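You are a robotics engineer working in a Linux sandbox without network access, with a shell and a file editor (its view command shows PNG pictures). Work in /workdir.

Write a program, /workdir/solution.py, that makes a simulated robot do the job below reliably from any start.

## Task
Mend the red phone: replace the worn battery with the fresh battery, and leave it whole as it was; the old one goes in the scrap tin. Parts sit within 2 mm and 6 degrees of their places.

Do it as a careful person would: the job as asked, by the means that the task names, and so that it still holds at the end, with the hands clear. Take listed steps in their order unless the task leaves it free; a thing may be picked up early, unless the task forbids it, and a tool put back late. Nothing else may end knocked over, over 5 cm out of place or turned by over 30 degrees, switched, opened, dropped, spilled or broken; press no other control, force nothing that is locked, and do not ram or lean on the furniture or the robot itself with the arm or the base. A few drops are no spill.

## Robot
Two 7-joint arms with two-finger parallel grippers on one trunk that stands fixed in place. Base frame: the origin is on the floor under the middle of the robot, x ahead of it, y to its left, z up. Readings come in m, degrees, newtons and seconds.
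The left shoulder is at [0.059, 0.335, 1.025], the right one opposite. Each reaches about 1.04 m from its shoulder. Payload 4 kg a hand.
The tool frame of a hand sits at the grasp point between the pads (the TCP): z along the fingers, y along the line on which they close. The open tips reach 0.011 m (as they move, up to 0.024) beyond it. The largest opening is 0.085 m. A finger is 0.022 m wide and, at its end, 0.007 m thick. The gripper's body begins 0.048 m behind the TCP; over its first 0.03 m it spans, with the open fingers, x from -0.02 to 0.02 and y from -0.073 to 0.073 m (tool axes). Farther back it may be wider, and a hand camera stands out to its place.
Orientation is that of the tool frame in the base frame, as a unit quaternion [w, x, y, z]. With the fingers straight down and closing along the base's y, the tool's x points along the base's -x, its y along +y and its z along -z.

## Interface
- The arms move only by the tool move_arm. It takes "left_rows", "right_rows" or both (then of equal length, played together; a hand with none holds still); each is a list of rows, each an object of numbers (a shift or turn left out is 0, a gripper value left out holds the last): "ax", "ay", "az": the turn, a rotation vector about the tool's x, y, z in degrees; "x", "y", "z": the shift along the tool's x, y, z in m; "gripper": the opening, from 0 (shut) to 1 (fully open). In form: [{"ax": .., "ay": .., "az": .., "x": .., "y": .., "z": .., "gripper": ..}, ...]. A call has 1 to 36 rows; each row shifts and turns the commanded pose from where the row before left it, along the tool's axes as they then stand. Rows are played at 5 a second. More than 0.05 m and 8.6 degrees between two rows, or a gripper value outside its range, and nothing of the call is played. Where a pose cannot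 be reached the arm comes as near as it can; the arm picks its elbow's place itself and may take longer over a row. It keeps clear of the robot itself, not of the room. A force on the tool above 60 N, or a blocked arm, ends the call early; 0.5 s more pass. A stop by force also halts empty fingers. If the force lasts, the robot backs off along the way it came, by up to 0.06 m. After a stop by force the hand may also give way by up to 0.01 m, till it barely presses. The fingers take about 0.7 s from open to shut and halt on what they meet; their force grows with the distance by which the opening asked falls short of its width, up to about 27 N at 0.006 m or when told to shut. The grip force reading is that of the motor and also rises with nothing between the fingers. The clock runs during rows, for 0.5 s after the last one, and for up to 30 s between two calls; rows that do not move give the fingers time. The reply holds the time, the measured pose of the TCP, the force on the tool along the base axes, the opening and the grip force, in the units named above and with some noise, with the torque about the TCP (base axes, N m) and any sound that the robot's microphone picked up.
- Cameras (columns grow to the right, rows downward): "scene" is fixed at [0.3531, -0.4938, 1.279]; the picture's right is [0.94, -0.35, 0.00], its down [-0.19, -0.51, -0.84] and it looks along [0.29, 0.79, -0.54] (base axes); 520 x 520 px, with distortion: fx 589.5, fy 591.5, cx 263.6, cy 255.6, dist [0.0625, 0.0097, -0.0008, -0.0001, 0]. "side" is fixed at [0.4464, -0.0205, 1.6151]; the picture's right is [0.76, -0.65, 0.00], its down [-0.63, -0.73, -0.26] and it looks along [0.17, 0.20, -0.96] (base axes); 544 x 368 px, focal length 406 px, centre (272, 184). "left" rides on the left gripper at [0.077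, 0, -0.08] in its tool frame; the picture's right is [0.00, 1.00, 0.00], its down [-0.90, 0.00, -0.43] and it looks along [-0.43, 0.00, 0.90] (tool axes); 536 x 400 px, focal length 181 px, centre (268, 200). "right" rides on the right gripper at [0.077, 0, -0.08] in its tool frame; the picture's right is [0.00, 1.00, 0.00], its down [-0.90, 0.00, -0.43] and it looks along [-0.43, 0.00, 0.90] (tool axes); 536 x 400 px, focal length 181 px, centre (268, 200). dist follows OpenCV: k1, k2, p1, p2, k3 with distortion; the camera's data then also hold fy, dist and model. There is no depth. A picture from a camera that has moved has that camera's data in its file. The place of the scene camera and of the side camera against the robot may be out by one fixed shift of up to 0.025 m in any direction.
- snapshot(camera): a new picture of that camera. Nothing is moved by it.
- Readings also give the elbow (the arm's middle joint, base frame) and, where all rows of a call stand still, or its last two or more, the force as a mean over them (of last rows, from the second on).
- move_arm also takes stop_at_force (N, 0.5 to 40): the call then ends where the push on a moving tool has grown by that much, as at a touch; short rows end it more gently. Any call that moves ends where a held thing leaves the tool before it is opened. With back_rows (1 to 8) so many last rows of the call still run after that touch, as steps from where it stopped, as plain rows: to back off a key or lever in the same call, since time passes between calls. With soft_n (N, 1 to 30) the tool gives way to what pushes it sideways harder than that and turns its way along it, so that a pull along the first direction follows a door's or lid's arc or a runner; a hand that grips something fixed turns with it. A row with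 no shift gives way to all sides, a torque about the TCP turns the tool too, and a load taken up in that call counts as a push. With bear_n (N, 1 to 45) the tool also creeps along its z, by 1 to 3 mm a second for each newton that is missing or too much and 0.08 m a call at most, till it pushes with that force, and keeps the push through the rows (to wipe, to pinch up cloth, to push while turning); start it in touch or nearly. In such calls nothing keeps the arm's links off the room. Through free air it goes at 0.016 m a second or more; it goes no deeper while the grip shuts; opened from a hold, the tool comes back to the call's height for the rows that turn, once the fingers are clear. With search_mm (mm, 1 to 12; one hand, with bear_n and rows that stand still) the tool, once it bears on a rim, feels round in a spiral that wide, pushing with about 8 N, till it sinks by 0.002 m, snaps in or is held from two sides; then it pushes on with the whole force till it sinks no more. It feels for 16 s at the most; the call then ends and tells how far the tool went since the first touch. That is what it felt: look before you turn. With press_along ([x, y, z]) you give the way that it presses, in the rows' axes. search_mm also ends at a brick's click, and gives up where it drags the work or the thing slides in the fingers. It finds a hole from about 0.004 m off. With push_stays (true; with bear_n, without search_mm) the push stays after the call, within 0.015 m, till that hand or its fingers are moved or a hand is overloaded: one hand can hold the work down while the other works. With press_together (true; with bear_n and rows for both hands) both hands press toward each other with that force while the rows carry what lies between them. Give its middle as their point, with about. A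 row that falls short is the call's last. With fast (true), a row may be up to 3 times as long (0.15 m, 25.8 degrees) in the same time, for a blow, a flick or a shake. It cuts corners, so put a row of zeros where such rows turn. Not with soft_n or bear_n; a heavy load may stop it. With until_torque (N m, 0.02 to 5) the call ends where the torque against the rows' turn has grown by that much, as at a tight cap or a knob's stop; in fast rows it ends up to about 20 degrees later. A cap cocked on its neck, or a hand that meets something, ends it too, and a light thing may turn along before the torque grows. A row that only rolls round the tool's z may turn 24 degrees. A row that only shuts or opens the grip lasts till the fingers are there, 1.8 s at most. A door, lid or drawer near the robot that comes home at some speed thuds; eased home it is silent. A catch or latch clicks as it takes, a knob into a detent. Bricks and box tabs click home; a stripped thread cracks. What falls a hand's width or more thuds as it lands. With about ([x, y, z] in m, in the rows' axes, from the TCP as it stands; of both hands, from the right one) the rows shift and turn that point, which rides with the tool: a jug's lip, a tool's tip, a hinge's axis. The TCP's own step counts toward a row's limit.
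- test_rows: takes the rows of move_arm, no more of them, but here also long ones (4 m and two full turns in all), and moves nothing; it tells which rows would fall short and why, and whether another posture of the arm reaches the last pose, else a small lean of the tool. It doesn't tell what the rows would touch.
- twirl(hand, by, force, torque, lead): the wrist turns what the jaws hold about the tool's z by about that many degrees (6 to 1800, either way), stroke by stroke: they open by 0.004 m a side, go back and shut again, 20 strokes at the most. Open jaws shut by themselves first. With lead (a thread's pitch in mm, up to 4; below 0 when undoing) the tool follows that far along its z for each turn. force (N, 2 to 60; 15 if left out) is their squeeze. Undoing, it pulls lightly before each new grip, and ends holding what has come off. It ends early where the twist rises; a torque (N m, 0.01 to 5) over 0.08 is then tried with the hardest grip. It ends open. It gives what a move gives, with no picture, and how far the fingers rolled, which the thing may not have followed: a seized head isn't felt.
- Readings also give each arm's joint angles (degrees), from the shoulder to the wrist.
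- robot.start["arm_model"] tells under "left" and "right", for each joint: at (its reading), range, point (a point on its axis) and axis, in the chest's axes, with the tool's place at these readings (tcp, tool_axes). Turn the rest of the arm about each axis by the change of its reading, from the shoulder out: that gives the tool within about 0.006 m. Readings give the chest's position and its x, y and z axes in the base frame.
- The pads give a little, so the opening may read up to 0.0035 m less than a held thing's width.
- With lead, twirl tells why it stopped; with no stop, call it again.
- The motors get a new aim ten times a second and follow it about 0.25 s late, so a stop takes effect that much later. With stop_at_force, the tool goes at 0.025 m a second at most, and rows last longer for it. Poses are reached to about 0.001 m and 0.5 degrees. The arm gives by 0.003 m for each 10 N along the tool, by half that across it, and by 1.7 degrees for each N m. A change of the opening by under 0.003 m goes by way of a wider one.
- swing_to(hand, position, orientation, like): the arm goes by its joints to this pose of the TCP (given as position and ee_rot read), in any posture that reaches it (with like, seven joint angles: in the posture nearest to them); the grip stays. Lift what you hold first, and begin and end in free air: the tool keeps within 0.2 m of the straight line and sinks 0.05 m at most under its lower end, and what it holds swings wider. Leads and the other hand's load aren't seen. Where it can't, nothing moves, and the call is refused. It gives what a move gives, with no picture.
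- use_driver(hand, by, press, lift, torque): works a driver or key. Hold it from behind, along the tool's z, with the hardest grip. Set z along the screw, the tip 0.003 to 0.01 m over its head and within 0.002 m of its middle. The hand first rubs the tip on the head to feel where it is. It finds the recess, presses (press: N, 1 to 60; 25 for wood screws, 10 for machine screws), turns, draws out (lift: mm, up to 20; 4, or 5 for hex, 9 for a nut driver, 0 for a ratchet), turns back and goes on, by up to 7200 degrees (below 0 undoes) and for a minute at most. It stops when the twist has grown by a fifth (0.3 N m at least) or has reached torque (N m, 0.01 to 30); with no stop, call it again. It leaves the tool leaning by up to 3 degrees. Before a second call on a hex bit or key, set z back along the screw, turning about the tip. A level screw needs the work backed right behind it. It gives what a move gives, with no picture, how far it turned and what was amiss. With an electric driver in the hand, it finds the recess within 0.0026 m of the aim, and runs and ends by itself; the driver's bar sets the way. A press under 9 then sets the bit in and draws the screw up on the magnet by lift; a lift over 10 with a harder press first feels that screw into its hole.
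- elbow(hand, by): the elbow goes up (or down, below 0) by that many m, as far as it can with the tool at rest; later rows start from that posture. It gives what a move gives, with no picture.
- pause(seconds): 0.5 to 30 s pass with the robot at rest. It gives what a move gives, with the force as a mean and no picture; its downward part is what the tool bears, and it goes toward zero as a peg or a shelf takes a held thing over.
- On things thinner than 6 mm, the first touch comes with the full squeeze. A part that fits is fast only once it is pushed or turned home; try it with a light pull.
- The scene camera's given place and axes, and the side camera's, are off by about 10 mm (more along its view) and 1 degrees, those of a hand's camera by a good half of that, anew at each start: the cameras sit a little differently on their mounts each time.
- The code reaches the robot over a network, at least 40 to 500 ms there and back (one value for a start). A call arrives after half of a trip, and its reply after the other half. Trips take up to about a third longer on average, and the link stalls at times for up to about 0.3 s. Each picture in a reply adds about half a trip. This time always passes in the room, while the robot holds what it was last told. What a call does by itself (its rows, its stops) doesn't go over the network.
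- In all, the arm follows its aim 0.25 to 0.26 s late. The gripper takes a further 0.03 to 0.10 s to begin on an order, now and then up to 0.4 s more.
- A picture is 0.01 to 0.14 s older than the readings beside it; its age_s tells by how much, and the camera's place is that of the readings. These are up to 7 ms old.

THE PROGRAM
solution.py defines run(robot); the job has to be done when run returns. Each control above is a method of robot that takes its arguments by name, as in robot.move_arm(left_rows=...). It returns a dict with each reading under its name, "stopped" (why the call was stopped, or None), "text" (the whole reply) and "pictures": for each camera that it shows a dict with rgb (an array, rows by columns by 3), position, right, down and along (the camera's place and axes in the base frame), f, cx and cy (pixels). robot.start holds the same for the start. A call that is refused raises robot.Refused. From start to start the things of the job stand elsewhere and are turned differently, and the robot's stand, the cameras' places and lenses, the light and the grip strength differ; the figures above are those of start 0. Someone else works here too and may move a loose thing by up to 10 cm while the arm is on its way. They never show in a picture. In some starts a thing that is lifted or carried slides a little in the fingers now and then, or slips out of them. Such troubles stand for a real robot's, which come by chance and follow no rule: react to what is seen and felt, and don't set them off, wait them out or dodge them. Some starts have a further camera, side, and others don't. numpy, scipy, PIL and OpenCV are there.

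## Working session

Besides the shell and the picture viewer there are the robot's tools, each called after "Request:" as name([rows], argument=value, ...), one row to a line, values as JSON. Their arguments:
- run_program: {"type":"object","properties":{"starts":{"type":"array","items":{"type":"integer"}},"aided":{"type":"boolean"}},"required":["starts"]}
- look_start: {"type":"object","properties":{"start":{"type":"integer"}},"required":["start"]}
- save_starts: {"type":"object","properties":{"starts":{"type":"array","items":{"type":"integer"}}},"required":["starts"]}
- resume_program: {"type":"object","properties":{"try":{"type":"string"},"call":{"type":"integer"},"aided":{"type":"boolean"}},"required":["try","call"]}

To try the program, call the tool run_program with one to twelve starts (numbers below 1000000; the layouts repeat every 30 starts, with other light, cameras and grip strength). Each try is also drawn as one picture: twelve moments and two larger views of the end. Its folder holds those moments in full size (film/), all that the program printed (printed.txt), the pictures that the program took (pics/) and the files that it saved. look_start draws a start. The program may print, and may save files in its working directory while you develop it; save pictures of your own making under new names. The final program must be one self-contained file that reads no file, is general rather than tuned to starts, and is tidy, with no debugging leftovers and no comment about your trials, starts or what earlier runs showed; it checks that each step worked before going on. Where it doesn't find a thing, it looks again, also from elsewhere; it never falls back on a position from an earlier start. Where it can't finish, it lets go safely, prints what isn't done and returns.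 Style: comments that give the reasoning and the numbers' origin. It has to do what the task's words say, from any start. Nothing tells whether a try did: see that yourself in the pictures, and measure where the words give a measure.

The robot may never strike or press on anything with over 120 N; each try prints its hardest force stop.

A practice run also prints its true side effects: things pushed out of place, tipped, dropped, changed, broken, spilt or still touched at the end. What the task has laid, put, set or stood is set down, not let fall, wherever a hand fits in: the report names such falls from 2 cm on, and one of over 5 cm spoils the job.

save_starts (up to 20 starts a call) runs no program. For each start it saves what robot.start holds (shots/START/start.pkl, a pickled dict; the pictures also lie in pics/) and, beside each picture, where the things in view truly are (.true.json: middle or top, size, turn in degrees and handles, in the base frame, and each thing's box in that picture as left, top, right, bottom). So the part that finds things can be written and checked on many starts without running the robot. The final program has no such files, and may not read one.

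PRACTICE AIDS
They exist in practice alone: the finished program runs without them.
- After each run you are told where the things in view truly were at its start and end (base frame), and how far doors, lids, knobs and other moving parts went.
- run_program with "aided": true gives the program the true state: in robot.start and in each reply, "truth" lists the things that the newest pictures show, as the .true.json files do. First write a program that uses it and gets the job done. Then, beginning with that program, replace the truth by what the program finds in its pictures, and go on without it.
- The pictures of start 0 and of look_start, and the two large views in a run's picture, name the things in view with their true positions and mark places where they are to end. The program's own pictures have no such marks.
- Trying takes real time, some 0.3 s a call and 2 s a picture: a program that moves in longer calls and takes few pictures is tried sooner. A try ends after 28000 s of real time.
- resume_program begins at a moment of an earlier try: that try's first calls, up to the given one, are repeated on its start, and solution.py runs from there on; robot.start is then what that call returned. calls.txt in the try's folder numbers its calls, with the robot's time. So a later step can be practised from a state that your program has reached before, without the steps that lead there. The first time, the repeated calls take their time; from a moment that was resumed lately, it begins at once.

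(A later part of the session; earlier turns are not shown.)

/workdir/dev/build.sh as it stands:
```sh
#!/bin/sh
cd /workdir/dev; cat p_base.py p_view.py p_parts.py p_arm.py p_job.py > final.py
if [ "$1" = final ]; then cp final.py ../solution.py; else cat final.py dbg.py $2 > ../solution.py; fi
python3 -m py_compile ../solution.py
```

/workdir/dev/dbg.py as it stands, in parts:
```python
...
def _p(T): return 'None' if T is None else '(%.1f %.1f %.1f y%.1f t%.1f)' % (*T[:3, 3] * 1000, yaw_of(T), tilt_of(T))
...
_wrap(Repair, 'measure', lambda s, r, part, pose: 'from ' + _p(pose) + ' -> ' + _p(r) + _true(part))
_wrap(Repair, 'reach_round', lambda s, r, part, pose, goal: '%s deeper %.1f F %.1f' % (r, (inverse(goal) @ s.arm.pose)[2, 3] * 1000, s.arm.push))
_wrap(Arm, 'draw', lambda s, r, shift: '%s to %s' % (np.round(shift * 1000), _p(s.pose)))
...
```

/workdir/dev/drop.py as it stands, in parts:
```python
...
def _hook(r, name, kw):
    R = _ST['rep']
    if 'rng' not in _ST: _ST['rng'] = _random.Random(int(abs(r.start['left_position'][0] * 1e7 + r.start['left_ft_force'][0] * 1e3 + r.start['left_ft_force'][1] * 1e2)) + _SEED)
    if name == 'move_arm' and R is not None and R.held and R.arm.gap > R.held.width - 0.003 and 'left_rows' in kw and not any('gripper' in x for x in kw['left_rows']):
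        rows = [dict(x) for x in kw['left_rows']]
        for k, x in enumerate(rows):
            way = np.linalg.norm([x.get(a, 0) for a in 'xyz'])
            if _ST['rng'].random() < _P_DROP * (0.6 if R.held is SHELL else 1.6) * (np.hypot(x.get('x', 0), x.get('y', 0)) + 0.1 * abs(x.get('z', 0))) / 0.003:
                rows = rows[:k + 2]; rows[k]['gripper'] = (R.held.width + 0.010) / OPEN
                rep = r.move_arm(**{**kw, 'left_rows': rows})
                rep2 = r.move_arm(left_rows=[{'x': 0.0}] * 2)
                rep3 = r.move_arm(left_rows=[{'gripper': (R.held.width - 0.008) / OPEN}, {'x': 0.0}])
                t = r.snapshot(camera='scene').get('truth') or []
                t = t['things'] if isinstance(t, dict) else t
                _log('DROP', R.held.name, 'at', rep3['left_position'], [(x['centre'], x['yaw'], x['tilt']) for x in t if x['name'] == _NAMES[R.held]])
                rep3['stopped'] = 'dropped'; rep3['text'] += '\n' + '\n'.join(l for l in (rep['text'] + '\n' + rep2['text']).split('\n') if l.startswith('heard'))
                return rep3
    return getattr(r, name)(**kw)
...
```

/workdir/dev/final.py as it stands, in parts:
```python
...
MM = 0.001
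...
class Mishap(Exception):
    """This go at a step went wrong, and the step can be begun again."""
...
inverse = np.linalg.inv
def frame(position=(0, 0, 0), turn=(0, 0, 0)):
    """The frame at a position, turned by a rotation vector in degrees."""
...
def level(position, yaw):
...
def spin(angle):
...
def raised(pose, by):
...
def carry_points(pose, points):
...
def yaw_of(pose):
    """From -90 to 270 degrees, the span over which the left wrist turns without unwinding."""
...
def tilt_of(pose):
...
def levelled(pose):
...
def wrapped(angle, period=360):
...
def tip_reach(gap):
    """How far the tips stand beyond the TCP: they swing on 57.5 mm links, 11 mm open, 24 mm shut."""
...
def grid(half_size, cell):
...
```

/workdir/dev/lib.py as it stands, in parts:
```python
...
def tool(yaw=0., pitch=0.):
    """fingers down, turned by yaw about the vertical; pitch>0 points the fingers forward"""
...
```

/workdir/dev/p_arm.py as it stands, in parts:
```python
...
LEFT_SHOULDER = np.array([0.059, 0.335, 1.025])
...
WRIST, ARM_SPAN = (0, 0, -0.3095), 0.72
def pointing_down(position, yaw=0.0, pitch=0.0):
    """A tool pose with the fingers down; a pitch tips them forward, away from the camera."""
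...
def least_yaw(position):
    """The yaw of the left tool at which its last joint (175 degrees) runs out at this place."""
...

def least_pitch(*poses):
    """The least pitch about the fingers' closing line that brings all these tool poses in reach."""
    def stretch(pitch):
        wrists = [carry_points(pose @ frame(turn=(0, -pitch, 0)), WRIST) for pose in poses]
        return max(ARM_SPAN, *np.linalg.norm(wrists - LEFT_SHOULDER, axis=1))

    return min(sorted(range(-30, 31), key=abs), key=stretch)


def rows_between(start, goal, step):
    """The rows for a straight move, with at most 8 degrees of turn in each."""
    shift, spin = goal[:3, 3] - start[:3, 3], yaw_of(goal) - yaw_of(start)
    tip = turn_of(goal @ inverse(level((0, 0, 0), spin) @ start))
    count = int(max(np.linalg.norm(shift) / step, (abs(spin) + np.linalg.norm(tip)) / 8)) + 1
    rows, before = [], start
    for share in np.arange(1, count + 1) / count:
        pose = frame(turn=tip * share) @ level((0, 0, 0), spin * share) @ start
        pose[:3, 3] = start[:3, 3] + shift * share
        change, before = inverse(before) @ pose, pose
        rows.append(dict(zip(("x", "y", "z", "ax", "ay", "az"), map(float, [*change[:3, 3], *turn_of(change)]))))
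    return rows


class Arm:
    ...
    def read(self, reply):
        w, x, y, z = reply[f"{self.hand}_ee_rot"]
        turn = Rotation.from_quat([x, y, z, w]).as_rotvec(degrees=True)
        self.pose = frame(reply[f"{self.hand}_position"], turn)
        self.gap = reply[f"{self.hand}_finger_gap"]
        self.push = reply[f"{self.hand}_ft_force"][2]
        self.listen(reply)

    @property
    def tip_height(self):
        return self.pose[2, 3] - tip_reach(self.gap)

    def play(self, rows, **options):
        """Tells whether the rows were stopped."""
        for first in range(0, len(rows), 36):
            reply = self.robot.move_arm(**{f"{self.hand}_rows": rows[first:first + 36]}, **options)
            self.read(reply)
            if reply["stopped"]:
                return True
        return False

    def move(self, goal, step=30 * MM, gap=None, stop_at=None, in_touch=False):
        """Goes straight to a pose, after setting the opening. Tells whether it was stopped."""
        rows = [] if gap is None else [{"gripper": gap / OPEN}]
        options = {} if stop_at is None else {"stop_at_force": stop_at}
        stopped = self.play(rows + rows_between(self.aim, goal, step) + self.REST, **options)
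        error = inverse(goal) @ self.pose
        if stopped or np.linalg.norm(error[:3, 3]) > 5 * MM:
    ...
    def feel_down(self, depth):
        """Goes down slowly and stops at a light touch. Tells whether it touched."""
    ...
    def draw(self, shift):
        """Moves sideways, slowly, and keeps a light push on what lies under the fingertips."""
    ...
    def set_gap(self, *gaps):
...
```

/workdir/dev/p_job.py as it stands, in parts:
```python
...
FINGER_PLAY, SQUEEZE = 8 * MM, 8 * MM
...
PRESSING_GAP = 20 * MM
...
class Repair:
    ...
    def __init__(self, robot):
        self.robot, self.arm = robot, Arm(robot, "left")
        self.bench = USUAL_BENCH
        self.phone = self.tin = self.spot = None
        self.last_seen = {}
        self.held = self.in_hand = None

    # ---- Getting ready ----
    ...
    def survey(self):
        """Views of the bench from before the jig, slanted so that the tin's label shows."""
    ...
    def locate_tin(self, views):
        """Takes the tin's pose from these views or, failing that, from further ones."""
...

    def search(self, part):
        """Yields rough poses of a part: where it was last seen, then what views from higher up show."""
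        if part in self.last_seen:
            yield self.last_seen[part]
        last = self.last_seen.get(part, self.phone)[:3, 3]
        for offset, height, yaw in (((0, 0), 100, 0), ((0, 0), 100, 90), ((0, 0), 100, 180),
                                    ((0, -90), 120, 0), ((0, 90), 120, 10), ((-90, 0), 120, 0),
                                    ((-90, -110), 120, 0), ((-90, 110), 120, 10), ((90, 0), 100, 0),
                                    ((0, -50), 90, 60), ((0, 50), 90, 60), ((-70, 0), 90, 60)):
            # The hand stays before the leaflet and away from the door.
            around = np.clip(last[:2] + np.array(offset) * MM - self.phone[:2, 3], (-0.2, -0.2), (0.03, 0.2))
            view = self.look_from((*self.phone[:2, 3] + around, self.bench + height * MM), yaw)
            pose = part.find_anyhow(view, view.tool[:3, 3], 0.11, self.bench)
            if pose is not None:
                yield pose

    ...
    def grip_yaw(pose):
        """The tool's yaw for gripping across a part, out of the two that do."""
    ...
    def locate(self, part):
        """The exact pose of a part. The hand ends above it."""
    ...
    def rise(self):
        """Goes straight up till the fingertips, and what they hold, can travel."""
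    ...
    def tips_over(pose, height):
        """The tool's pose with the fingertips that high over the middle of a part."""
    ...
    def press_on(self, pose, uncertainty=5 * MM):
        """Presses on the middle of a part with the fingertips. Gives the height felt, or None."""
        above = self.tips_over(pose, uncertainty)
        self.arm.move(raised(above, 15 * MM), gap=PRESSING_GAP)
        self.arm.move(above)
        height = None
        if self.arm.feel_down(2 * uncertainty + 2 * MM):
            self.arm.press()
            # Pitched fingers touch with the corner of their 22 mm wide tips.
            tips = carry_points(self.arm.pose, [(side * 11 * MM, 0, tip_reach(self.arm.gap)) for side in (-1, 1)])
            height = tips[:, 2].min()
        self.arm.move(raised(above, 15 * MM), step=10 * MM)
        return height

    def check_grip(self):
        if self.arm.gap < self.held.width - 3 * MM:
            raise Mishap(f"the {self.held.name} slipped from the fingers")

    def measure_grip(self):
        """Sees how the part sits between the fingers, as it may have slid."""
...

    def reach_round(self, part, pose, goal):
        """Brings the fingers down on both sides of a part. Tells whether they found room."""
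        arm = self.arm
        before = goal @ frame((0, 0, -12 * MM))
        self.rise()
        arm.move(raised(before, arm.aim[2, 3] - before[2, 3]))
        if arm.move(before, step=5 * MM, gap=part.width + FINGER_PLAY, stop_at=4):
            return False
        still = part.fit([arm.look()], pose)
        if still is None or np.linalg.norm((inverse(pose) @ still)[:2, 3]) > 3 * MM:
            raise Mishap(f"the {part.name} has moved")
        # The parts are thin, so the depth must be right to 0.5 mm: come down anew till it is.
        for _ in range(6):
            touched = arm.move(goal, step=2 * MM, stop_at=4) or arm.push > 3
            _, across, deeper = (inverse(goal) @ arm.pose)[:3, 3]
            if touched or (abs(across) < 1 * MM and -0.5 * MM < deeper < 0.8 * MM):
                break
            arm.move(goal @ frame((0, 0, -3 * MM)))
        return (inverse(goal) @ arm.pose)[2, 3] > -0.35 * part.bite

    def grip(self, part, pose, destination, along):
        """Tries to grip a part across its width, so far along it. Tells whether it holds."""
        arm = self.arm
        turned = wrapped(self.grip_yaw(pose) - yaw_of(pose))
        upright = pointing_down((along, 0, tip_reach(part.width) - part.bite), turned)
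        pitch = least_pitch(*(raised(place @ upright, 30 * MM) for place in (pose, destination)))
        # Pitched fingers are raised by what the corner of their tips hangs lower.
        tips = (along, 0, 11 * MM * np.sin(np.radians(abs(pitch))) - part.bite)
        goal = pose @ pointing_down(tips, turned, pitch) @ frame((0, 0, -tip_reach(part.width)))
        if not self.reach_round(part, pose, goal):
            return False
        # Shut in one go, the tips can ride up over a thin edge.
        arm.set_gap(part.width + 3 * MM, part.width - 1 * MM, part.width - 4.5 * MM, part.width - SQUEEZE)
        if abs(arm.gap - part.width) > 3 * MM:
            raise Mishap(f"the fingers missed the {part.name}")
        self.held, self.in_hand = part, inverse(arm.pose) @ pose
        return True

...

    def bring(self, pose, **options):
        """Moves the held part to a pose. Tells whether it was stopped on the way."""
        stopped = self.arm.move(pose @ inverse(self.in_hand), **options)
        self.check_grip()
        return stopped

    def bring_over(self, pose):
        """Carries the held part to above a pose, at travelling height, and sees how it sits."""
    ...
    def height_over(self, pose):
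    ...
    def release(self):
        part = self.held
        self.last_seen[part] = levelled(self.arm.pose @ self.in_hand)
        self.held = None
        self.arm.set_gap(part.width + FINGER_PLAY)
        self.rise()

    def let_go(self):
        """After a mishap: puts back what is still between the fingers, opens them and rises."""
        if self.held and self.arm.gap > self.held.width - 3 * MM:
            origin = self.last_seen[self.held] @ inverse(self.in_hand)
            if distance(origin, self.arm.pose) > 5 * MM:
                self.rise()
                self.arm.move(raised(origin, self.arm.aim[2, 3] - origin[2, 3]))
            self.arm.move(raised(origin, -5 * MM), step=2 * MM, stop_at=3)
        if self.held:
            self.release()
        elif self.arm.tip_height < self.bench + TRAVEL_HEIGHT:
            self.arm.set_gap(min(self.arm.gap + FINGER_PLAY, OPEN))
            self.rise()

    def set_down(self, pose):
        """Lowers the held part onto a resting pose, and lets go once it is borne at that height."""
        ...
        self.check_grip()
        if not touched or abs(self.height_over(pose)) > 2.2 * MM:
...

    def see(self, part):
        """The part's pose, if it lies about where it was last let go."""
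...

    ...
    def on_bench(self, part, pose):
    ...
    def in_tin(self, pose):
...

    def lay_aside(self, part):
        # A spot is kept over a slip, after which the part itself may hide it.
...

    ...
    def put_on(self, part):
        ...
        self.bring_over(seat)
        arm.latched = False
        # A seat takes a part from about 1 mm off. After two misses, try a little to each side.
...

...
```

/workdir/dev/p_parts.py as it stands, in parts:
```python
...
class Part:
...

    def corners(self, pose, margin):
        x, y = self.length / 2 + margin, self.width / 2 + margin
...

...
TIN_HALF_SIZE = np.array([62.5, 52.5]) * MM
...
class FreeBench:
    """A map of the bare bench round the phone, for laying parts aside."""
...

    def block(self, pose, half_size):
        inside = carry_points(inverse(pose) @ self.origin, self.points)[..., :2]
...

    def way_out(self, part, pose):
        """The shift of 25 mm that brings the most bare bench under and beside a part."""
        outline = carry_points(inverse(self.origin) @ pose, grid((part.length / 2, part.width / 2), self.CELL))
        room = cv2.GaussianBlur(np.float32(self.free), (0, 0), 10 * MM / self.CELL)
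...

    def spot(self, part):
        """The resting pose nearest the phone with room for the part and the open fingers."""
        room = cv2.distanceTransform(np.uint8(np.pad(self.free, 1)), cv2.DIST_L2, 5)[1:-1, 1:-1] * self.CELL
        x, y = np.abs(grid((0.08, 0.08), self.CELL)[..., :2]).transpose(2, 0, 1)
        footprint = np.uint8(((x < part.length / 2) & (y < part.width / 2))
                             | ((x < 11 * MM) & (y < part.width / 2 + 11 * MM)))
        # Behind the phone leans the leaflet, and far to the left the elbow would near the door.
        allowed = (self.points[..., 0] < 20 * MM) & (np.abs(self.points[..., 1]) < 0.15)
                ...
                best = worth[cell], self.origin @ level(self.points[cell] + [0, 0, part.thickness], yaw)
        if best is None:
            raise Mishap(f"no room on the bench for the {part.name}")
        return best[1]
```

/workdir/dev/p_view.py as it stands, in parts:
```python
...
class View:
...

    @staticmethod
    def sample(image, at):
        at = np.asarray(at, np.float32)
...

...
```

```bash
cd /workdir/runs; grep -h -B1 -A1 "PRINT To" 020_*/log.txt | head -5; grep "PRINT To" 020_*/log.txt; echo; cat 020_start111/log.txt | cut -c1-220
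```

```text
 183.2 #92       move_arm ['stopped in row 9 (left hand): the held thing left the tool; the commanded pose is now the '] [0.7075, 0.2509, 0.8049] [0.7, -0.5, -0.3] 0.0374
 183.2 #92 PRINT To put the worn battery in the scrap tin: the worn battery slipped from the fingers.
 184.9 #93 set_gap 53.6 at (707.5 250.8 805.0 y0.1 t0.3) tips 784.6 F [-0.5, -0.3, 0.0]
--
 247.0 #116       move_arm ['stopped in row 4 (left hand): the held thing left the tool; the commanded pose is now the '] [0.7198, 0.2003, 0.7967] [0.2, -0.6, 0.0] 0.0372
020_start105/log.txt: 183.2 #92 PRINT To put the worn battery in the scrap tin: the worn battery slipped from the fingers.
020_start107/log.txt: 247.0 #116 PRINT To put in the fresh battery: the fresh battery slipped from the fingers.
020_start111/log.txt: 169.1 #90 PRINT To put the worn battery in the scrap tin: the worn battery slipped from the fingers.
020_start111/log.txt: 230.0 #118 PRINT To put the worn battery in the scrap tin: the fingers found no room beside the worn battery.
020_start111/log.txt: 281.4 #143 PRINT To put the worn battery in the scrap tin: the fingers found no room beside the worn battery.
020_start111/log.txt: 332.9 #168 PRINT To put the worn battery in the scrap tin: the fingers found no room beside the worn battery.
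020_start111/log.txt: 383.5 #193 PRINT To put the worn battery in the scrap tin: the fingers found no room beside the worn battery.
020_start111/log.txt: 414.5 #212 PRINT To put the worn battery in the scrap tin: the worn battery slipped from the fingers.
020_start111/log.txt: 467.9 #239 PRINT To put in the fresh battery: the fresh battery slipped from the fingers.
020_start111/log.txt: 509.5 #256 PRINT To put in the fresh battery: the fingers found no room beside the fresh battery.
020_start111/log.txt: 558.9 #279 PRINT To put in the fresh battery: the fingers found no room beside the fresh battery.
020_start111/log.txt: 614.4 #308 PRINT To put in the fresh battery: the fingers found no room beside the fresh battery.
020_start111/log.txt: 677.4 #339 PRINT To put in the fresh battery: the fingers found no room beside the fresh battery.

   3.0 #1 elbow [0.2041, 0.4729, 1.3941]
   6.7 #2 elbow [0.2565, 0.2996, 1.3941]
   8.9 #3 elbow [0.2103, 0.2685, 1.4145]
  27.5 #11       move_arm ['stopped in row 20'] [0.6789, 0.0989, 0.7951] [-0.3, 0.5, -0.6] 0.0201
  31.5 #13 press_on -0.3 over, latched 0
  45.4 #23 measure_camera True (678.3 100.1 770.7 y0.1 t0.0) bench 0.7397 mount [-4.2  2.5 10.9] true(678 100 771.8 y0 t0)
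  45.4 #23 == lay_aside back shell () elbow max 0.4729
  54.4 #27 locate_tin (652.7 246.2 743.7 y2.0 t0.0) {'top': [0.654, 0.247, 0.744], 'yaw': -87.0}
  54.4 #27 spot (532.3 99.9 747.2 y90.1 t0.0)
  64.8 #31 measure from (678.3 100.1 770.7 y0.1 t0.0) -> (678.3 100.2 770.7 y0.2 t0.0)true(678 100 771.8 y0 t0)
  72.0 #35 reach_round True deeper 0.6 F 0.6
  74.4 #36 set_gap 58.2 at (677.8 100.0 784.3 y0.1 t0.3) tips 764.9 F [-0.2, -2.7, 0.4]
  76.8 #37       move_arm ['heard: pop'] [0.6782, 0.1, 0.7941] [0.5, 0.4, -0.1] 0.0582
  78.2 #39 measure_grip (679.3 100.7 787.5 y0.2 t0.0) true(679 101 788.8 y0 t0) hand [-0.6  0.  13.8]
  81.9 #41 measure_grip (531.7 100.0 787.2 y90.1 t0.0) true(532 100 787.8 y90 t0) hand [-0.5  0.1 13.9]
  86.7 #43       move_arm ['stopped in row 7 '] [0.532, 0.0987, 0.7606] [-0.2, -0.3, -0.5] 0.0582
  86.7 #43 height_over -0.4 at (531.9 99.1 746.7 y89.9 t0.0) F -0.5
  88.2 #44 set_gap 66.0 at (532.0 98.7 760.6 y90.0 t0.1) tips 743.1 F [-0.8, 0.3, 0.1]
  92.0 #47 see (531.8 99.1 746.7 y89.9 t0.3)true(532 99 747.8 y90 t0)
  92.0 #47 == lay_aside strap () elbow max 0.4729
  99.5 #51 locate_tin (652.7 246.2 743.7 y2.0 t0.0) {'top': [0.654, 0.247, 0.744], 'yaw': -87.0}
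  99.5 #51 spot (678.2 166.1 745.2 y90.1 t0.0)
 108.0 #55 measure from (671.3 100.1 769.3 y0.1 t0.0) -> (671.0 100.1 769.3 y0.3 t0.0)true(671 100 769.8 y0 t0)
 121.0 #63 reach_round True deeper 0.6 F -0.6
 123.5 #64 set_gap 52.8 at (671.3 99.9 784.7 y0.2 t0.3) tips 764.1 F [-0.3, -0.4, 0.4]
 126.0 #65       move_arm ['heard: pop'] [0.6705, 0.1004, 0.7949] [-0.5, 0.0, -0.6] 0.0528
 127.3 #67 measure_grip (670.9 100.5 784.3 y0.7 t0.0) true(670 100 785.8 y0 t0) hand [-0.7  0.1 16.5]
 131.1 #69 measure_grip (678.1 166.3 785.9 y90.1 t0.0) true(678 165 786.8 y89 t0) hand [-0.7  0.1 16.6]
 136.1 #71       move_arm ['stopped in row 8 '] [0.6782, 0.165, 0.7612] [-0.7, -0.2, 0.3] 0.0528
 136.1 #71 height_over -0.5 at (678.0 165.6 744.6 y90.1 t0.0) F 0.3
 137.7 #72 set_gap 60.9 at (678.2 165.0 761.2 y89.7 t0.5) tips 742.4 F [0.6, -0.4, -0.4]
 141.6 #75 see (678.1 165.4 744.6 y89.9 t2.0)true(678 165 745.8 y90 t0)
 141.6 #75 == scrap worn battery () elbow max 0.4729
 146.1 #77 locate_tin (652.7 246.2 743.7 y2.0 t0.0) {'top': [0.654, 0.247, 0.744], 'yaw': -87.0}
 154.6 #81 measure from (671.3 100.1 768.0 y0.1 t0.0) -> (671.4 100.1 768.0 y0.3 t0.0)true(671 100 768.2 y0 t0)
 161.7 #85 reach_round True deeper 0.2 F 0.2
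 163.9 #86 set_gap 45.1 at (671.5 100.2 785.9 y0.5 t0.0) tips 764.0 F [0.0, 0.9, 0.1]
 166.3 #87       move_arm ['heard: pop'] [0.6718, 0.0998, 0.7964] [0.3, -0.6, -0.3] 0.0451
 167.6 #89 measure_grip (672.1 100.1 783.0 y0.2 t0.0) true(671 100 784.2 y0 t0) hand [-0.5  0.2 18.6]
 169.1 #90       move_arm ['stopped in row 4 (left hand): the held thing left the tool; the commanded pose is now the '] [0.6634, 0.1692, 0.8022] [0.4, 1.7, 1.4] 0.0373
 169.1 #90 PRINT To put the worn battery in the scrap tin: the worn battery slipped from the fingers.
 170.7 #91 set_gap 53.1 at (662.7 165.6 802.2 y0.3 t0.3) tips 781.7 F [-0.6, 0.5, 0.2]
 170.7 #91 == scrap worn battery () elbow max 0.4729
 173.7 #93 locate_tin (652.7 250.2 743.7 y2.0 t0.0) {'top': [0.654, 0.25, 0.744], 'yaw': -88.0}
 179.1 #95 measure from (664.0 169.4 783.6 y0.2 t0.0) -> Nonetrue(653 167 750.2 y-6 t1)
 192.5 #101 measure from (653.8 166.7 749.2 y-5.6 t0.9) -> (653.4 166.8 749.9 y-5.5 t0.0)true(653 167 750.2 y-6 t1)
 196.4 #103       move_arm ['stopped in row 6 '] [0.6537, 0.1659, 0.7901] [-0.1, 0.5, 1.2] 0.0534
 196.4 #103 reach_round False deeper -22.4 F 1.2
 201.1 #106       move_arm ['stopped in row 6 '] [0.6651, 0.1659, 0.79] [0.7, 0.4, 1.6] 0.0534
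 201.1 #106 reach_round False deeper -22.3 F 1.6
 205.8 #109       move_arm ['stopped in row 6 '] [0.6412, 0.1672, 0.7899] [-0.8, 0.3, 0.9] 0.0534
 205.8 #109 reach_round False deeper -22.2 F 0.9
 226.9 #117       move_arm ['stopped in row 14'] [0.6531, 0.1672, 0.7746] [-1.0, -0.1, 1.4] 0.0203
 230.0 #118 draw [-24.   6.   0.] to (630.7 172.1 774.2 y-5.5 t0.2)
 230.0 #118 PRINT To put the worn battery in the scrap tin: the fingers found no room beside the worn battery.
 231.6 #119 set_gap 28.1 at (628.8 172.3 773.9 y-5.6 t0.3) tips 750.0 F [0.8, -0.2, 3.1]
 233.4 #120 == scrap worn battery () elbow max 0.4729
 236.3 #122 locate_tin (652.7 256.2 743.7 y2.0 t0.0) {'top': [0.654, 0.254, 0.744], 'yaw': -90.0}
 244.9 #126 measure from (629.2 173.2 749.9 y-5.5 t0.0) -> (630.7 171.7 750.1 y-5.2 t0.0)true(630 172 750.2 y-5 t0)
 248.6 #128       move_arm ['stopped in row 5 '] [0.6311, 0.1712, 0.7901] [-0.4, 0.8, 0.9] 0.0533
 248.6 #128 reach_round False deeper -22.2 F 0.9
 253.3 #131       move_arm ['stopped in row 6 '] [0.6432, 0.1707, 0.79] [-1.1, -0.6, 2.2] 0.0533
 253.3 #131 reach_round False deeper -22.1 F 2.2
 257.9 #134       move_arm ['stopped in row 5 '] [0.6182, 0.1726, 0.7903] [-0.2, -1.4, 1.5] 0.0533
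 257.9 #134 reach_round False deeper -22.4 F 1.5
 278.2 #142       move_arm ['stopped in row 14'] [0.6303, 0.1721, 0.7742] [-0.2, 0.2, 0.9] 0.0203
 281.4 #143 draw [-24.   6.   0.] to (606.9 177.5 774.5 y-5.0 t0.3)
 281.4 #143 PRINT To put the worn battery in the scrap tin: the fingers found no room beside the worn battery.
 283.0 #144 set_gap 28.5 at (606.1 177.8 773.8 y-5.2 t0.0) tips 750.0 F [-0.7, -0.2, 4.2]
 284.8 #145 == scrap worn battery () elbow max 0.4729
 287.8 #147 locate_tin (652.7 255.9 743.7 y-2.0 t0.0) {'top': [0.655, 0.257, 0.744], 'yaw': -91.0}
 295.9 #151 measure from (606.5 178.2 750.1 y-5.2 t0.0) -> (608.0 176.2 750.1 y-5.2 t0.0)true(608 176 750.2 y-5 t0)
 299.8 #153       move_arm ['stopped in row 5 '] [0.6086, 0.1763, 0.7902] [-0.9, 0.1, 0.9] 0.053
 299.8 #153 reach_round False deeper -22.3 F 0.9
 304.1 #156       move_arm ['stopped in row 5 '] [0.62, 0.1754, 0.7901] [-0.6, 1.3, 1.1] 0.053
 304.1 #156 reach_round False deeper -22.2 F 1.1
 308.7 #159       move_arm ['stopped in row 5 '] [0.5961, 0.1768, 0.7903] [0.0, 1.1, 1.4] 0.053
 308.7 #159 reach_round False deeper -22.4 F 1.4
 329.7 #167       move_arm ['stopped in row 14'] [0.6074, 0.1764, 0.7747] [-0.7, 0.4, 0.6] 0.0199
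 332.9 #168 draw [-22.  12.   0.] to (587.7 187.9 774.2 y-5.0 t0.1)
 332.9 #168 PRINT To put the worn battery in the scrap tin: the fingers found no room beside the worn battery.
 334.5 #169 set_gap 27.7 at (587.2 188.0 773.9 y-5.2 t0.2) tips 750.0 F [0.7, 0.0, 2.4]
 336.2 #170 == scrap worn battery () elbow max 0.4729
 339.0 #172 locate_tin (654.4 261.5 743.7 y-6.0 t0.0) {'top': [0.655, 0.263, 0.744], 'yaw': -95.0}
 347.3 #176 measure from (586.3 188.7 750.1 y-5.2 t0.0) -> (588.3 187.8 749.5 y-5.1 t0.0)true(588 188 750.2 y-5 t0)
 351.4 #178       move_arm ['stopped in row 6 '] [0.5881, 0.1872, 0.7901] [-1.6, -0.7, 1.0] 0.0534
 351.4 #178 reach_round False deeper -22.8 F 1.0
 355.9 #181       move_arm ['stopped in row 5 '] [0.5999, 0.1869, 0.7902] [-0.1, 0.0, 0.5] 0.0534
 355.9 #181 reach_round False deeper -22.9 F 0.5
 360.3 #184       move_arm ['stopped in row 5 '] [0.5761, 0.1893, 0.7902] [-0.4, 0.1, 0.1] 0.0534
 360.3 #184 reach_round False deeper -22.9 F 0.1
 380.3 #192       move_arm ['stopped in row 12'] [0.5881, 0.1876, 0.7743] [-0.5, -0.1, 1.5] 0.0201
 383.5 #193 draw [-22.  12.   0.] to (568.1 198.5 774.2 y-4.9 t0.3)
 383.5 #193 PRINT To put the worn battery in the scrap tin: the fingers found no room beside the worn battery.
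 385.0 #194 set_gap 28.2 at (567.8 199.9 774.1 y-4.9 t0.1) tips 750.2 F [0.3, 0.6, 3.7]
 386.8 #195 == scrap worn battery () elbow max 0.4729
 389.6 #197 locate_tin (654.4 265.5 743.7 y-6.0 t0.0) {'top': [0.655, 0.265, 0.744], 'yaw': -96.0}
 397.7 #201 measure from (566.6 200.3 749.5 y-5.1 t0.0) -> (567.7 199.0 749.7 y-5.6 t0.0)true(567 199 750.2 y-6 t0)
 404.5 #205 reach_round True deeper -0.1 F -0.6
 406.7 #206 set_gap 45.0 at (567.5 199.5 767.8 y-5.6 t0.0) tips 745.9 F [0.3, -0.5, -0.3]
 410.9 #209 measure_grip (568.9 199.4 783.8 y-5.7 t0.0) true(568 199 785.2 y-6 t0) hand [-0.9  0.2 18. ]
 413.0 #211 measure_grip (654.6 264.8 784.3 y0.1 t0.0) true(653 265 785.2 y0 t0) hand [-0.9  0.2 18.1]
 414.5 #212       move_arm ['stopped in row 4 (left hand): the held thing left the tool; the commanded pose is now the '] [0.653, 0.2644, 0.7921] [-0.1, -1.0, -0.2] 0.0377
 414.5 #212 PRINT To put the worn battery in the scrap tin: the worn battery slipped from the fingers.
 416.0 #213 set_gap 53.0 at (653.0 264.3 791.9 y0.2 t0.2) tips 771.4 F [-0.7, 0.7, -0.1]
 417.4 #214 == scrap worn battery () elbow max 0.4729
 420.4 #216 locate_tin (654.4 267.5 743.7 y-6.0 t0.0) {'top': [0.656, 0.266, 0.744], 'yaw': -97.0}
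 425.6 #218 measure from (653.9 264.6 774.0 y0.1 t0.0) -> Nonetrue(653 268 748.2 y2 t0)
 439.6 #224 measure from (653.7 267.9 747.3 y1.7 t2.3) -> (653.0 268.2 748.2 y2.2 t0.0)true(653 268 748.2 y2 t0)
 439.6 #224 == put_on fresh battery () elbow max 0.4729
 453.1 #230 measure from (647.2 -10.8 755.1 y-3.3 t0.8) -> (646.9 -10.1 756.3 y-2.7 t0.0)true(647 -10 756.2 y-3 t0)
 459.9 #234 reach_round True deeper 0.2 F 0.0
 462.3 #235 set_gap 45.1 at (646.6 -10.4 774.0 y-2.7 t0.2) tips 752.1 F [-0.1, -0.6, 0.2]
 466.2 #238 measure_grip (647.2 -10.0 783.6 y-2.7 t0.0) true(646 -10 785.2 y-3 t0) hand [-0.8  0.2 18.4]
 467.9 #239       move_arm ['stopped in row 6 (left hand): the held thing left the tool; the commanded pose is now the '] [0.6702, 0.0956, 0.8028] [0.1, 0.1, 0.3] 0.0379
 467.9 #239 PRINT To put in the fresh battery: the fresh battery slipped from the fingers.
 469.5 #240 set_gap 53.5 at (669.8 94.6 801.7 y-0.0 t0.4) tips 781.3 F [0.0, 0.0, 0.4]
 469.5 #240 == put_on fresh battery () elbow max 0.4729
 472.9 #242 measure from (671.1 95.7 784.4 y0.1 t0.0) -> Nonetrue(665 50 756.2 y-2 t31)
 486.8 #248 measure from (666.2 47.6 752.4 y-2.4 t29.8) -> (665.3 48.3 755.3 y-2.4 t31.3)true(665 50 756.2 y-2 t31)
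 506.3 #255       move_arm ['stopped in row 15'] [0.6657, 0.048, 0.7785] [-0.2, -1.6, -0.8] 0.02
 509.5 #256 draw [24. -6.  0.] to (689.5 42.1 774.4 y-2.3 t0.2)
 509.5 #256 PRINT To put in the fresh battery: the fingers found no room beside the fresh battery.
 511.0 #257 set_gap 28.6 at (690.6 41.7 774.1 y-2.3 t0.2) tips 750.3 F [-0.3, 0.9, 1.0]
 512.8 #258 == put_on fresh battery () elbow max 0.4729
 519.9 #262 measure from (689.5 41.9 755.3 y-2.4 t31.3) -> (682.8 46.8 749.6 y-3.0 t3.4)true(682 47 750.2 y-3 t3)
 523.9 #264       move_arm ['stopped in row 6 '] [0.6841, 0.0454, 0.7846] [0.4, -0.3, 0.6] 0.0533
 523.9 #264 reach_round False deeper -17.3 F 0.6
 528.9 #267       move_arm ['stopped in row 7 '] [0.6961, 0.0439, 0.7855] [0.3, -0.3, 0.9] 0.0533
 528.9 #267 reach_round False deeper -18.6 F 0.9
 533.9 #270       move_arm ['stopped in row 8 '] [0.6723, 0.0458, 0.7824] [-0.2, 0.2, 1.5] 0.0533
 533.9 #270 reach_round False deeper -14.8 F 1.5
 555.7 #278       move_arm ['stopped in row 13'] [0.6834, 0.0473, 0.7748] [-0.7, -0.3, 0.9] 0.0203
 558.9 #279 draw [ 22. -12.   0.] to (704.4 34.5 774.3 y-2.9 t0.3)
 558.9 #279 PRINT To put in the fresh battery: the fingers found no room beside the fresh battery.
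 560.4 #280 set_gap 28.2 at (704.3 34.2 774.0 y-2.9 t0.3) tips 750.1 F [-0.4, -1.1, 2.4]
 562.2 #281 == put_on fresh battery () elbow max 0.4729
 569.1 #285 measure from (704.4 34.3 749.6 y-3.0 t3.4) -> (702.1 38.3 749.3 y-3.2 t2.7)true(702 38 749.2 y-3 t3)
 574.9 #289       move_arm ['stopped in row 4 '] [0.7014, 0.0366, 0.78] [0.9, -1.6, -0.1] 0.0533
 574.9 #289 reach_round False deeper -12.6 F -0.1
 581.9 #294       move_arm ['stopped in row 4 '] [0.7125, 0.036, 0.7796] [0.4, -0.5, 1.4] 0.0533
 581.9 #294 reach_round False deeper -12.2 F 1.4
 588.9 #299       move_arm ['stopped in row 4 '] [0.6915, 0.0374, 0.7818] [0.5, 0.3, 2.6] 0.0537
 588.9 #299 reach_round False deeper -14.5 F 2.6
 611.2 #307       move_arm ['stopped in row 13'] [0.7017, 0.0387, 0.7744] [-0.1, 0.0, 0.3] 0.02
 614.4 #308 draw [ 18. -18.   0.] to (718.6 20.2 771.6 y-3.2 t0.1)
 614.4 #308 PRINT To put in the fresh battery: the fingers found no room beside the fresh battery.
 616.0 #309 set_gap 28.4 at (718.7 20.2 770.6 y-3.1 t0.1) tips 746.8 F [0.6, -0.9, 0.8]
 617.9 #310 == put_on fresh battery () elbow max 0.4729
 626.0 #314 measure from (719.8 20.7 749.3 y-3.2 t2.7) -> (710.6 29.9 747.4 y-1.5 t5.5)true(710 30 747.2 y-2 t4)
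 633.2 #318 reach_round False deeper -2.2 F 3.7
 641.5 #323 reach_round False deeper -2.8 F 4.6
 652.2 #330       move_arm ['stopped in row 4 '] [0.6991, 0.0311, 0.7685] [-0.3, 0.1, 0.8] 0.0532
 652.2 #330 reach_round False deeper -2.1 F 0.8
 664.1 #336       move_arm ['left hand out of reach, approached as far as the arm can: row 6 (row 6: joint 4 at its end'] [0.7063, 0.0311, 0.9308] [-0.4, 0.8, -0.3] 0.0195
 674.2 #338       move_arm ['stopped in row 13'] [0.7094, 0.0304, 0.7727] [-0.7, 0.7, 0.5] 0.0195
 677.4 #339 draw [ 22. -12.   0.] to (730.6 18.8 771.3 y-1.6 t1.5)
 677.4 #339 PRINT To put in the fresh battery: the fingers found no room beside the fresh battery.
 679.0 #340 set_gap 27.5 at (731.5 18.6 770.8 y-1.6 t1.6) tips 746.9 F [-0.9, 0.0, 0.7]
 681.3 #341 == put_on fresh battery () elbow max 0.4729
 685.5 #342       move_arm ['left hand out of reach, approached as far as the arm can: row 11 (row 11: joint 4 at its e'] [0.7308, 0.0184, 0.798] [0.1, 1.0, 0.1] 0.0852
 689.2 #345 measure from (732.3 17.5 747.4 y-1.5 t5.5) -> (719.7 24.4 747.2 y-9.8 t5.2)true(719 24 747.2 y-10 t4)
 702.4 #353 reach_round True deeper -0.7 F 3.1
 705.0 #354 set_gap 45.1 at (718.9 25.2 766.8 y-9.9 t3.1) tips 744.9 F [1.1, 0.5, 1.7]
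 709.4 #357 measure_grip (721.0 24.1 786.7 y-9.8 t4.8) true(720 24 787.2 y-10 t4) hand [-1.5  0.1 20.7]
 711.5 #359 measure_grip (671.5 99.0 784.7 y0.0 t0.0) true(670 99 785.2 y0 t1) hand [-1.5  0.1 20.7]
 713.2 #361 measure_grip (672.0 100.3 777.2 y0.0 t0.0) true(671 100 778.2 y0 t1) hand [-1.5  0.1 20.7]
 717.0 #363       move_arm ['heard: snap', 'stopped in row 8 '] [0.668, 0.1, 0.7877] [0.9, -0.7, -1.1] 0.0451
 718.6 #364 set_gap 52.7 at (667.1 100.3 788.0 y-0.2 t7.6) tips 767.4 F [0.6, -0.5, -0.2]
 725.5 #368       move_arm ['stopped in row 7 '] [0.6707, 0.1001, 0.7923] [0.7, 0.5, 0.2] 0.02
 729.0 #370 press_on -0.0 over, latched 1
 731.2 #372 see (671.9 100.2 767.4 y-0.3 t0.5)true(671 100 768.2 y0 t0)
 731.2 #372 == put_on strap () elbow max 0.4729
 733.6 #374 measure from (678.0 165.6 744.6 y90.1 t0.0) -> Nonetrue(592 199 745.8 y85 t0)
 744.7 #380 measure from (593.0 198.5 746.7 y85.2 t1.8) -> (592.4 198.9 745.6 y84.9 t0.0)true(592 199 745.8 y85 t0)
 752.1 #384 reach_round True deeper -0.2 F 0.1
 754.4 #385 set_gap 53.1 at (592.6 198.7 761.6 y85.1 t0.1) tips 741.1 F [0.7, 0.8, -0.6]
 758.6 #388 measure_grip (592.1 199.4 783.2 y84.6 t0.0) true(592 198 783.8 y85 t0) hand [-0.9  0.1 16.9]
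 762.1 #390 measure_grip (670.3 100.8 785.8 y0.8 t0.0) true(669 101 786.8 y1 t0) hand [-0.9  0.1 16.9]
 763.9 #392 measure_grip (671.0 100.3 778.2 y-0.1 t0.0) true(670 100 779.8 y0 t0) hand [-0.9  0.1 17. ]
 767.8 #394       move_arm ['heard: snap', 'stopped in row 9 '] [0.6712, 0.1001, 0.7851] [0.7, 0.4, -0.9] 0.0531
 769.3 #395 set_gap 60.8 at (671.2 99.9 785.5 y-0.3 t0.1) tips 766.7 F [0.2, -0.1, 0.0]
 776.3 #399       move_arm ['stopped in row 7 '] [0.6709, 0.0996, 0.7935] [-0.8, 0.0, 0.7] 0.02
 779.8 #401 press_on -0.1 over, latched 1
 782.0 #403 see (672.0 100.2 768.1 y0.1 t3.4)true(671 100 769.8 y0 t0)
 782.0 #403 == put_on back shell () elbow max 0.4729
 788.1 #407 measure from (531.9 99.1 746.7 y89.9 t0.0) -> (532.0 98.8 746.8 y90.1 t0.0)true(532 99 747.8 y90 t0)
 795.6 #411 reach_round True deeper -0.0 F -0.9
 797.8 #412 set_gap 58.0 at (531.5 99.7 760.6 y90.3 t0.2) tips 741.1 F [0.0, -0.9, -0.1]
 802.1 #415 measure_grip (531.1 98.7 787.0 y90.3 t0.0) true(531 98 787.8 y90 t0) hand [ 0.7  0.1 13.8]
 805.9 #417 measure_grip (678.5 99.3 786.8 y0.1 t0.0) true(678 99 787.8 y0 t0) hand [ 0.6 -0.  13.6]
 807.7 #419 measure_grip (679.3 100.4 779.4 y0.1 t0.0) true(679 100 780.8 y0 t0) hand [ 0.5  0.  13.7]
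 811.5 #421       move_arm ['heard: snap', 'stopped in row 9 '] [0.6793, 0.0998, 0.7841] [-0.9, 0.5, -1.1] 0.058
 813.1 #422 set_gap 65.9 at (679.3 99.2 784.9 y0.1 t0.5) tips 767.4 F [-0.5, -0.2, -0.9]
 820.0 #426       move_arm ['stopped in row 7 '] [0.6781, 0.0998, 0.7949] [0.0, -0.1, -0.2] 0.0199
 823.5 #428 press_on -0.2 over, latched 1
 825.7 #430 see (678.8 100.0 770.4 y0.1 t0.3)true(678 100 771.8 y0 t0)
 825.7 #430 PRINT The phone is mended.
 828.8 #432 end; elbow max 0.4729 cpu 59
```

```bash
cd /workdir/dev; mkdir -p bak1; cp p_*.py dbg.py bak1/; python3 - <<'EOF'
import re
def sub(fn, a, b):
    s=open(fn).read(); assert s.count(a)==1, (fn, a, s.count(a)); open(fn,'w').write(s.replace(a,b))
def between(fn, a, b, new):
    s=open(fn).read(); i=s.index(a); j=s.index(b,i); open(fn,'w').write(s[:i]+new+s[j:])

# ---- arm
between('p_arm.py','def least_pitch(','def rows_between','''def least_pitch(*poses, wanted=0):
    """The pitch about the closing line, as near as can be to the one wanted, with all these poses in reach."""
    def stretch(pitch):
        wrists = [carry_points(pose @ frame(turn=(0, -pitch, 0)), WRIST) for pose in poses]
        return max(ARM_SPAN, *np.linalg.norm(wrists - LEFT_SHOULDER, axis=1))

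    return min(sorted(range(-30, 31), key=lambda pitch: abs(pitch - wanted)), key=stretch)


''')

# ---- parts
sub('p_parts.py','''    def corners(self, pose, margin):''','''    @property
    def half_size(self):
        return np.array([self.length, self.width]) / 2

    def grips(self):
        """The ways to hold it, the best first: a frame on it with y as the closing line, and the span."""
        for share in (0, 0.2, -0.2, 0.35, -0.35):
            yield frame((share * self.length, 0, 0)), self.width
            if self.length < 70 * MM:
                yield spin(90) @ frame((share * self.width, 0, 0)), self.length

    def corners(self, pose, margin):''')
between('p_parts.py','    def block(self, pose','    def way_out','''    def under(self, pose, half_size):
        inside = carry_points(inverse(levelled(pose)) @ self.origin, self.points)[..., :2]
        return np.all(np.abs(inside) < half_size, axis=-1)

''')
sub('p_parts.py','grid((part.length / 2, part.width / 2), self.CELL))','grid(part.half_size, self.CELL))')
sub('p_parts.py','''        footprint = np.uint8(((x < part.length / 2) & (y < part.width / 2))
                             | ((x < 11 * MM) & (y < part.width / 2 + 11 * MM)))
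''','''        half_length, half_width, finger = *part.half_size, 11 * MM
        footprint = np.uint8(((x < half_length) & (y < half_width)) | ((x < finger) & (y < half_width + finger)))
''')

# ---- job
J='p_job.py'
sub(J,'''        self.phone = self.tin = self.spot = None
        self.last_seen = {}
        self.held = self.in_hand = None
''','''        self.phone = self.tin = self.first_map = None
        self.last_seen = {}
        self.held = self.in_hand = self.span = None
''')
sub(J,'''    def search(self, part):''','''    def map_bench(self, part, pose):
        """Maps the bench as it would be without this part."""
        views = list(self.survey())
        self.locate_tin(views)
        bench = FreeBench(views, self.phone, self.bench)
        self.first_map = self.first_map or bench
        bench.free |= self.first_map.free & bench.under(pose, part.half_size + 15 * MM)
        for other, place in self.last_seen.items():
            if other is not part:
                bench.free &= ~bench.under(place, other.half_size)
        # The tin's floor looks like the bench, and the fingers grow thicker up to its rim.
        bench.free &= ~bench.under(self.tin, TIN_HALF_SIZE + 8 * MM)
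        return bench

    def search(self, part):''')
sub(J,"if self.arm.gap < self.held.width - 3 * MM:","if self.arm.gap < self.span - 3 * MM:")
sub(J,'''    def reach_round(self, part, pose, goal):''','''    def reach_round(self, part, pose, goal, span):''')
sub(J,"step=5 * MM, gap=part.width + FINGER_PLAY, stop_at=4)","step=5 * MM, gap=span + FINGER_PLAY, stop_at=4)")
between(J,'    def grip(self, part','    def bring(self','''    def facing(self, place, hold):
        """A resting place, turned half round if the wrist couldn't lay the part there with this hold."""
        wound = not least_yaw(place[:3, 3]) - 14 < yaw_of(place @ hold) < 240
        return place @ spin(180) if wound else place

    def grip(self, part, pose, place, where, span):
        """Tries a grip on a part that is to go to a place. Tells whether it holds."""
        arm = self.arm
        # The hand must lean as the closing line does, and beyond 25 degrees its body nears the jig.
        if abs((pose @ where)[2, 1]) > np.sin(np.radians(25)):
            return False
        turned = wrapped(self.grip_yaw(pose @ where) - yaw_of(pose @ where))
        upright = where @ pointing_down((0, 0, tip_reach(span) - part.bite), turned)
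        # The hand takes up half of a slope here, and the other half when it lays the part level.
        slope = np.degrees(np.arcsin((pose @ upright)[2, 0]))
        ends = (raised(end @ upright, 30 * MM) for end in (pose, self.facing(place, upright)))
        pitch = least_pitch(*ends, wanted=slope / 2)
        # Pitched fingers are raised by what the corner of their tips hangs lower.
        tips = (0, 0, 11 * MM * np.sin(np.radians(abs(pitch))) - part.bite)
        goal = pose @ where @ pointing_down(tips, turned, pitch) @ frame((0, 0, -tip_reach(span)))
        if not self.reach_round(part, pose, goal, span):
            return False
        # Shut in one go, the tips can ride up over a thin edge.
        arm.set_gap(span + 3 * MM, span - 1 * MM, span - 4.5 * MM, span - SQUEEZE)
        if abs(arm.gap - span) > 3 * MM:
            raise Mishap(f"the fingers missed the {part.name}")
        self.held, self.in_hand, self.span = part, inverse(arm.pose) @ pose, span
        return True

    def slide(self, part, pose, shift):
        """Draws a part along under the fingertips."""
        above = self.tips_over(pose, 15 * MM)
        self.arm.move(raised(above, 30 * MM), gap=PRESSING_GAP)
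        self.arm.move(above, step=10 * MM, stop_at=4)
        if self.arm.feel_down(20 * MM):
            self.arm.draw(shift)
            self.last_seen[part] = frame(shift) @ pose

    def pick(self, part, pose, place, grips):
        """Pulls a part straight up, by the first grip that has room. Tells whether one had."""
        if part.period == 180:
            pose = pose @ spin(wrapped(self.grip_yaw(pose) - yaw_of(pose)))
        if not any(self.grip(part, pose, place, *grip) for grip in grips):
            return False
        # The catches let go at under 10 N; a much harder pull means that something is caught.
        if self.arm.move(raised(self.arm.aim, 10 * MM), step=2 * MM, stop_at=20):
            self.check_grip()
            raise Mishap(f"the {part.name} does not come up")
        self.rise()
        self.measure_grip()
        return True

''')
sub(J,"self.arm.set_gap(part.width + FINGER_PLAY)","self.arm.set_gap(self.span + FINGER_PLAY)")
sub(J,"if self.held and self.arm.gap > self.held.width - 3 * MM:","if self.held and self.arm.gap > self.span - 3 * MM:")
between(J,'    def set_down(self','    def see(self','''    def set_down(self, place):
        """Carries the held part to a resting place, and lets go once it is borne at that height."""
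        part, place = self.held, self.facing(place, inverse(self.in_hand))
        self.bring_over(place)
        touched = self.bring(raised(place, 6 * MM), step=5 * MM, stop_at=4) or self.arm.feel_down(12 * MM)
        self.check_grip()
        if not touched or abs(self.height_over(place)) > 2.2 * MM:
            raise Mishap(f"the place for the {part.name} does not feel as it looked")
        self.release()
        return self.see(part)

''')
between(J,'    def lay_aside(self','        arm.latched = False','''    def move_to_open(self, part, pose):
        """Lays a part on the open bench by any grip. If none has room, it is drawn that way first."""
        bench = self.map_bench(part, pose)
        spot = bench.spot(part)
        if spot is None or not self.pick(part, pose, spot, part.grips()):
            self.slide(part, pose, bench.way_out(part, pose))
            raise Mishap(f"the fingers found no room round the {part.name}")
        return self.set_down(spot)

    def take(self, part, pose, place):
        """Picks a part up squarely across its middle. One that leans or is hemmed in is moved first."""
        square = [next(part.grips())]
        if tilt_of(pose) > 12 or not self.pick(part, pose, place, square):
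            self.move_to_open(part, pose)
            if not self.pick(part, self.locate(part), place, square):
                raise Mishap(f"the fingers found no room beside the {part.name}")

    def lay_aside(self, part):
        pose = self.locate(part)
        if not self.on_bench(part, pose):
            self.move_to_open(part, pose)

    def scrap(self, part):
        self.locate_tin(self.survey())
        pose = self.locate(part)
        if self.in_tin(pose):
            return
        # In the middle of the tin, the battery and the fingers fit at any turn.
        middle = self.tin[:3, 3] + (0, 0, part.thickness)
        place = level(middle, max(yaw_of(self.phone), least_yaw(middle)))
        self.take(part, pose, place)
        pose = self.set_down(place)
        # The tin is loose, and may have been moved meanwhile.
        self.locate_tin(self.survey())
        if not self.in_tin(pose):
            raise Mishap(f"the {part.name} is not in the tin")

    def put_on(self, part):
        arm, seat = self.arm, self.phone @ part.seat
        self.take(part, self.locate(part), seat)
        self.bring_over(seat)
''')
sub('p_parts.py','''        if best is None:
            raise Mishap(f"no room on the bench for the {part.name}")
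        return best[1]''','''        return best and best[1]''')
sub('p_parts.py','with room for the part and the open fingers."""','with room for the part and the open fingers, or None."""')
sub('dbg.py',"lambda s, r, part, pose, goal: '%s deeper %.1f F %.1f' % (r, ","lambda s, r, part, pose, goal, span: '%s span %.0f goal %s deeper %.1f F %.1f' % (r, span * 1000, _p(goal), ")
s=open('drop.py').read().replace('R.held.width','R.span'); open('drop.py','w').write(s)
EOF
./build.sh dev drop.py; grep -n "spot\b" p_job.py
```

```text
370:        spot = bench.spot(part)
371:        if spot is None or not self.pick(part, pose, spot, part.grips()):
374:        return self.set_down(spot)
```

```bash
cd /workdir/dev; cat > ed.py <<'EOF'
def sub(fn, a, b):
    s=open(fn).read(); assert s.count(a)==1, (fn, a, s.count(a)); open(fn,'w').write(s.replace(a,b))
def between(fn, a, b, new):
    s=open(fn).read(); i=s.index(a); j=s.index(b,i); open(fn,'w').write(s[:i]+new+s[j:])
J,A,P,V,B='p_job.py','p_arm.py','p_parts.py','p_view.py','p_base.py'
EOF
python3 - <<'EOF'
from ed import *
sub(A,'''        return self.pose[2, 3] - tip_reach(self.gap)
''','''        """Of the lowest corner of the fingertips, which are 22 mm wide and 7 mm thick."""
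        x, y = 11 * MM, self.gap / 2 + 7 * MM
        return carry_points(self.pose, [(a, b, tip_reach(self.gap)) for a in (-x, x) for b in (-y, y)])[:, 2].min()
''')
sub(J,'''            # Pitched fingers touch with the corner of their 22 mm wide tips.
            tips = carry_points(self.arm.pose, [(side * 11 * MM, 0, tip_reach(self.arm.gap)) for side in (-1, 1)])
            height = tips[:, 2].min()
''','''            height = self.arm.tip_height
''')
sub(J,'''    @staticmethod
    def tips_over''','''    def approach(self, tool):
        """Takes the empty hand to above a pose, so high that even leaning fingers clear the tin."""
        self.rise()
        self.arm.move(raised(tool, max(0, self.bench + 80 * MM - tool[2, 3])))

    @staticmethod
    def tips_over''')
sub(J,'''        self.rise()
        arm.move(raised(before, arm.aim[2, 3] - before[2, 3]))
''','''        self.approach(before)
''')
sub(J,'''        self.arm.move(raised(above, 30 * MM), gap=PRESSING_GAP)
        self.arm.move(above, step=10 * MM, stop_at=4)
''','''        self.approach(above)
        self.arm.move(above, step=10 * MM, gap=PRESSING_GAP, stop_at=4)
''')
EOF
sed -i 's/^_SEED = .*/_SEED = 3/' drop.py; ./build.sh dev drop.py
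```

```text
(no output)
```

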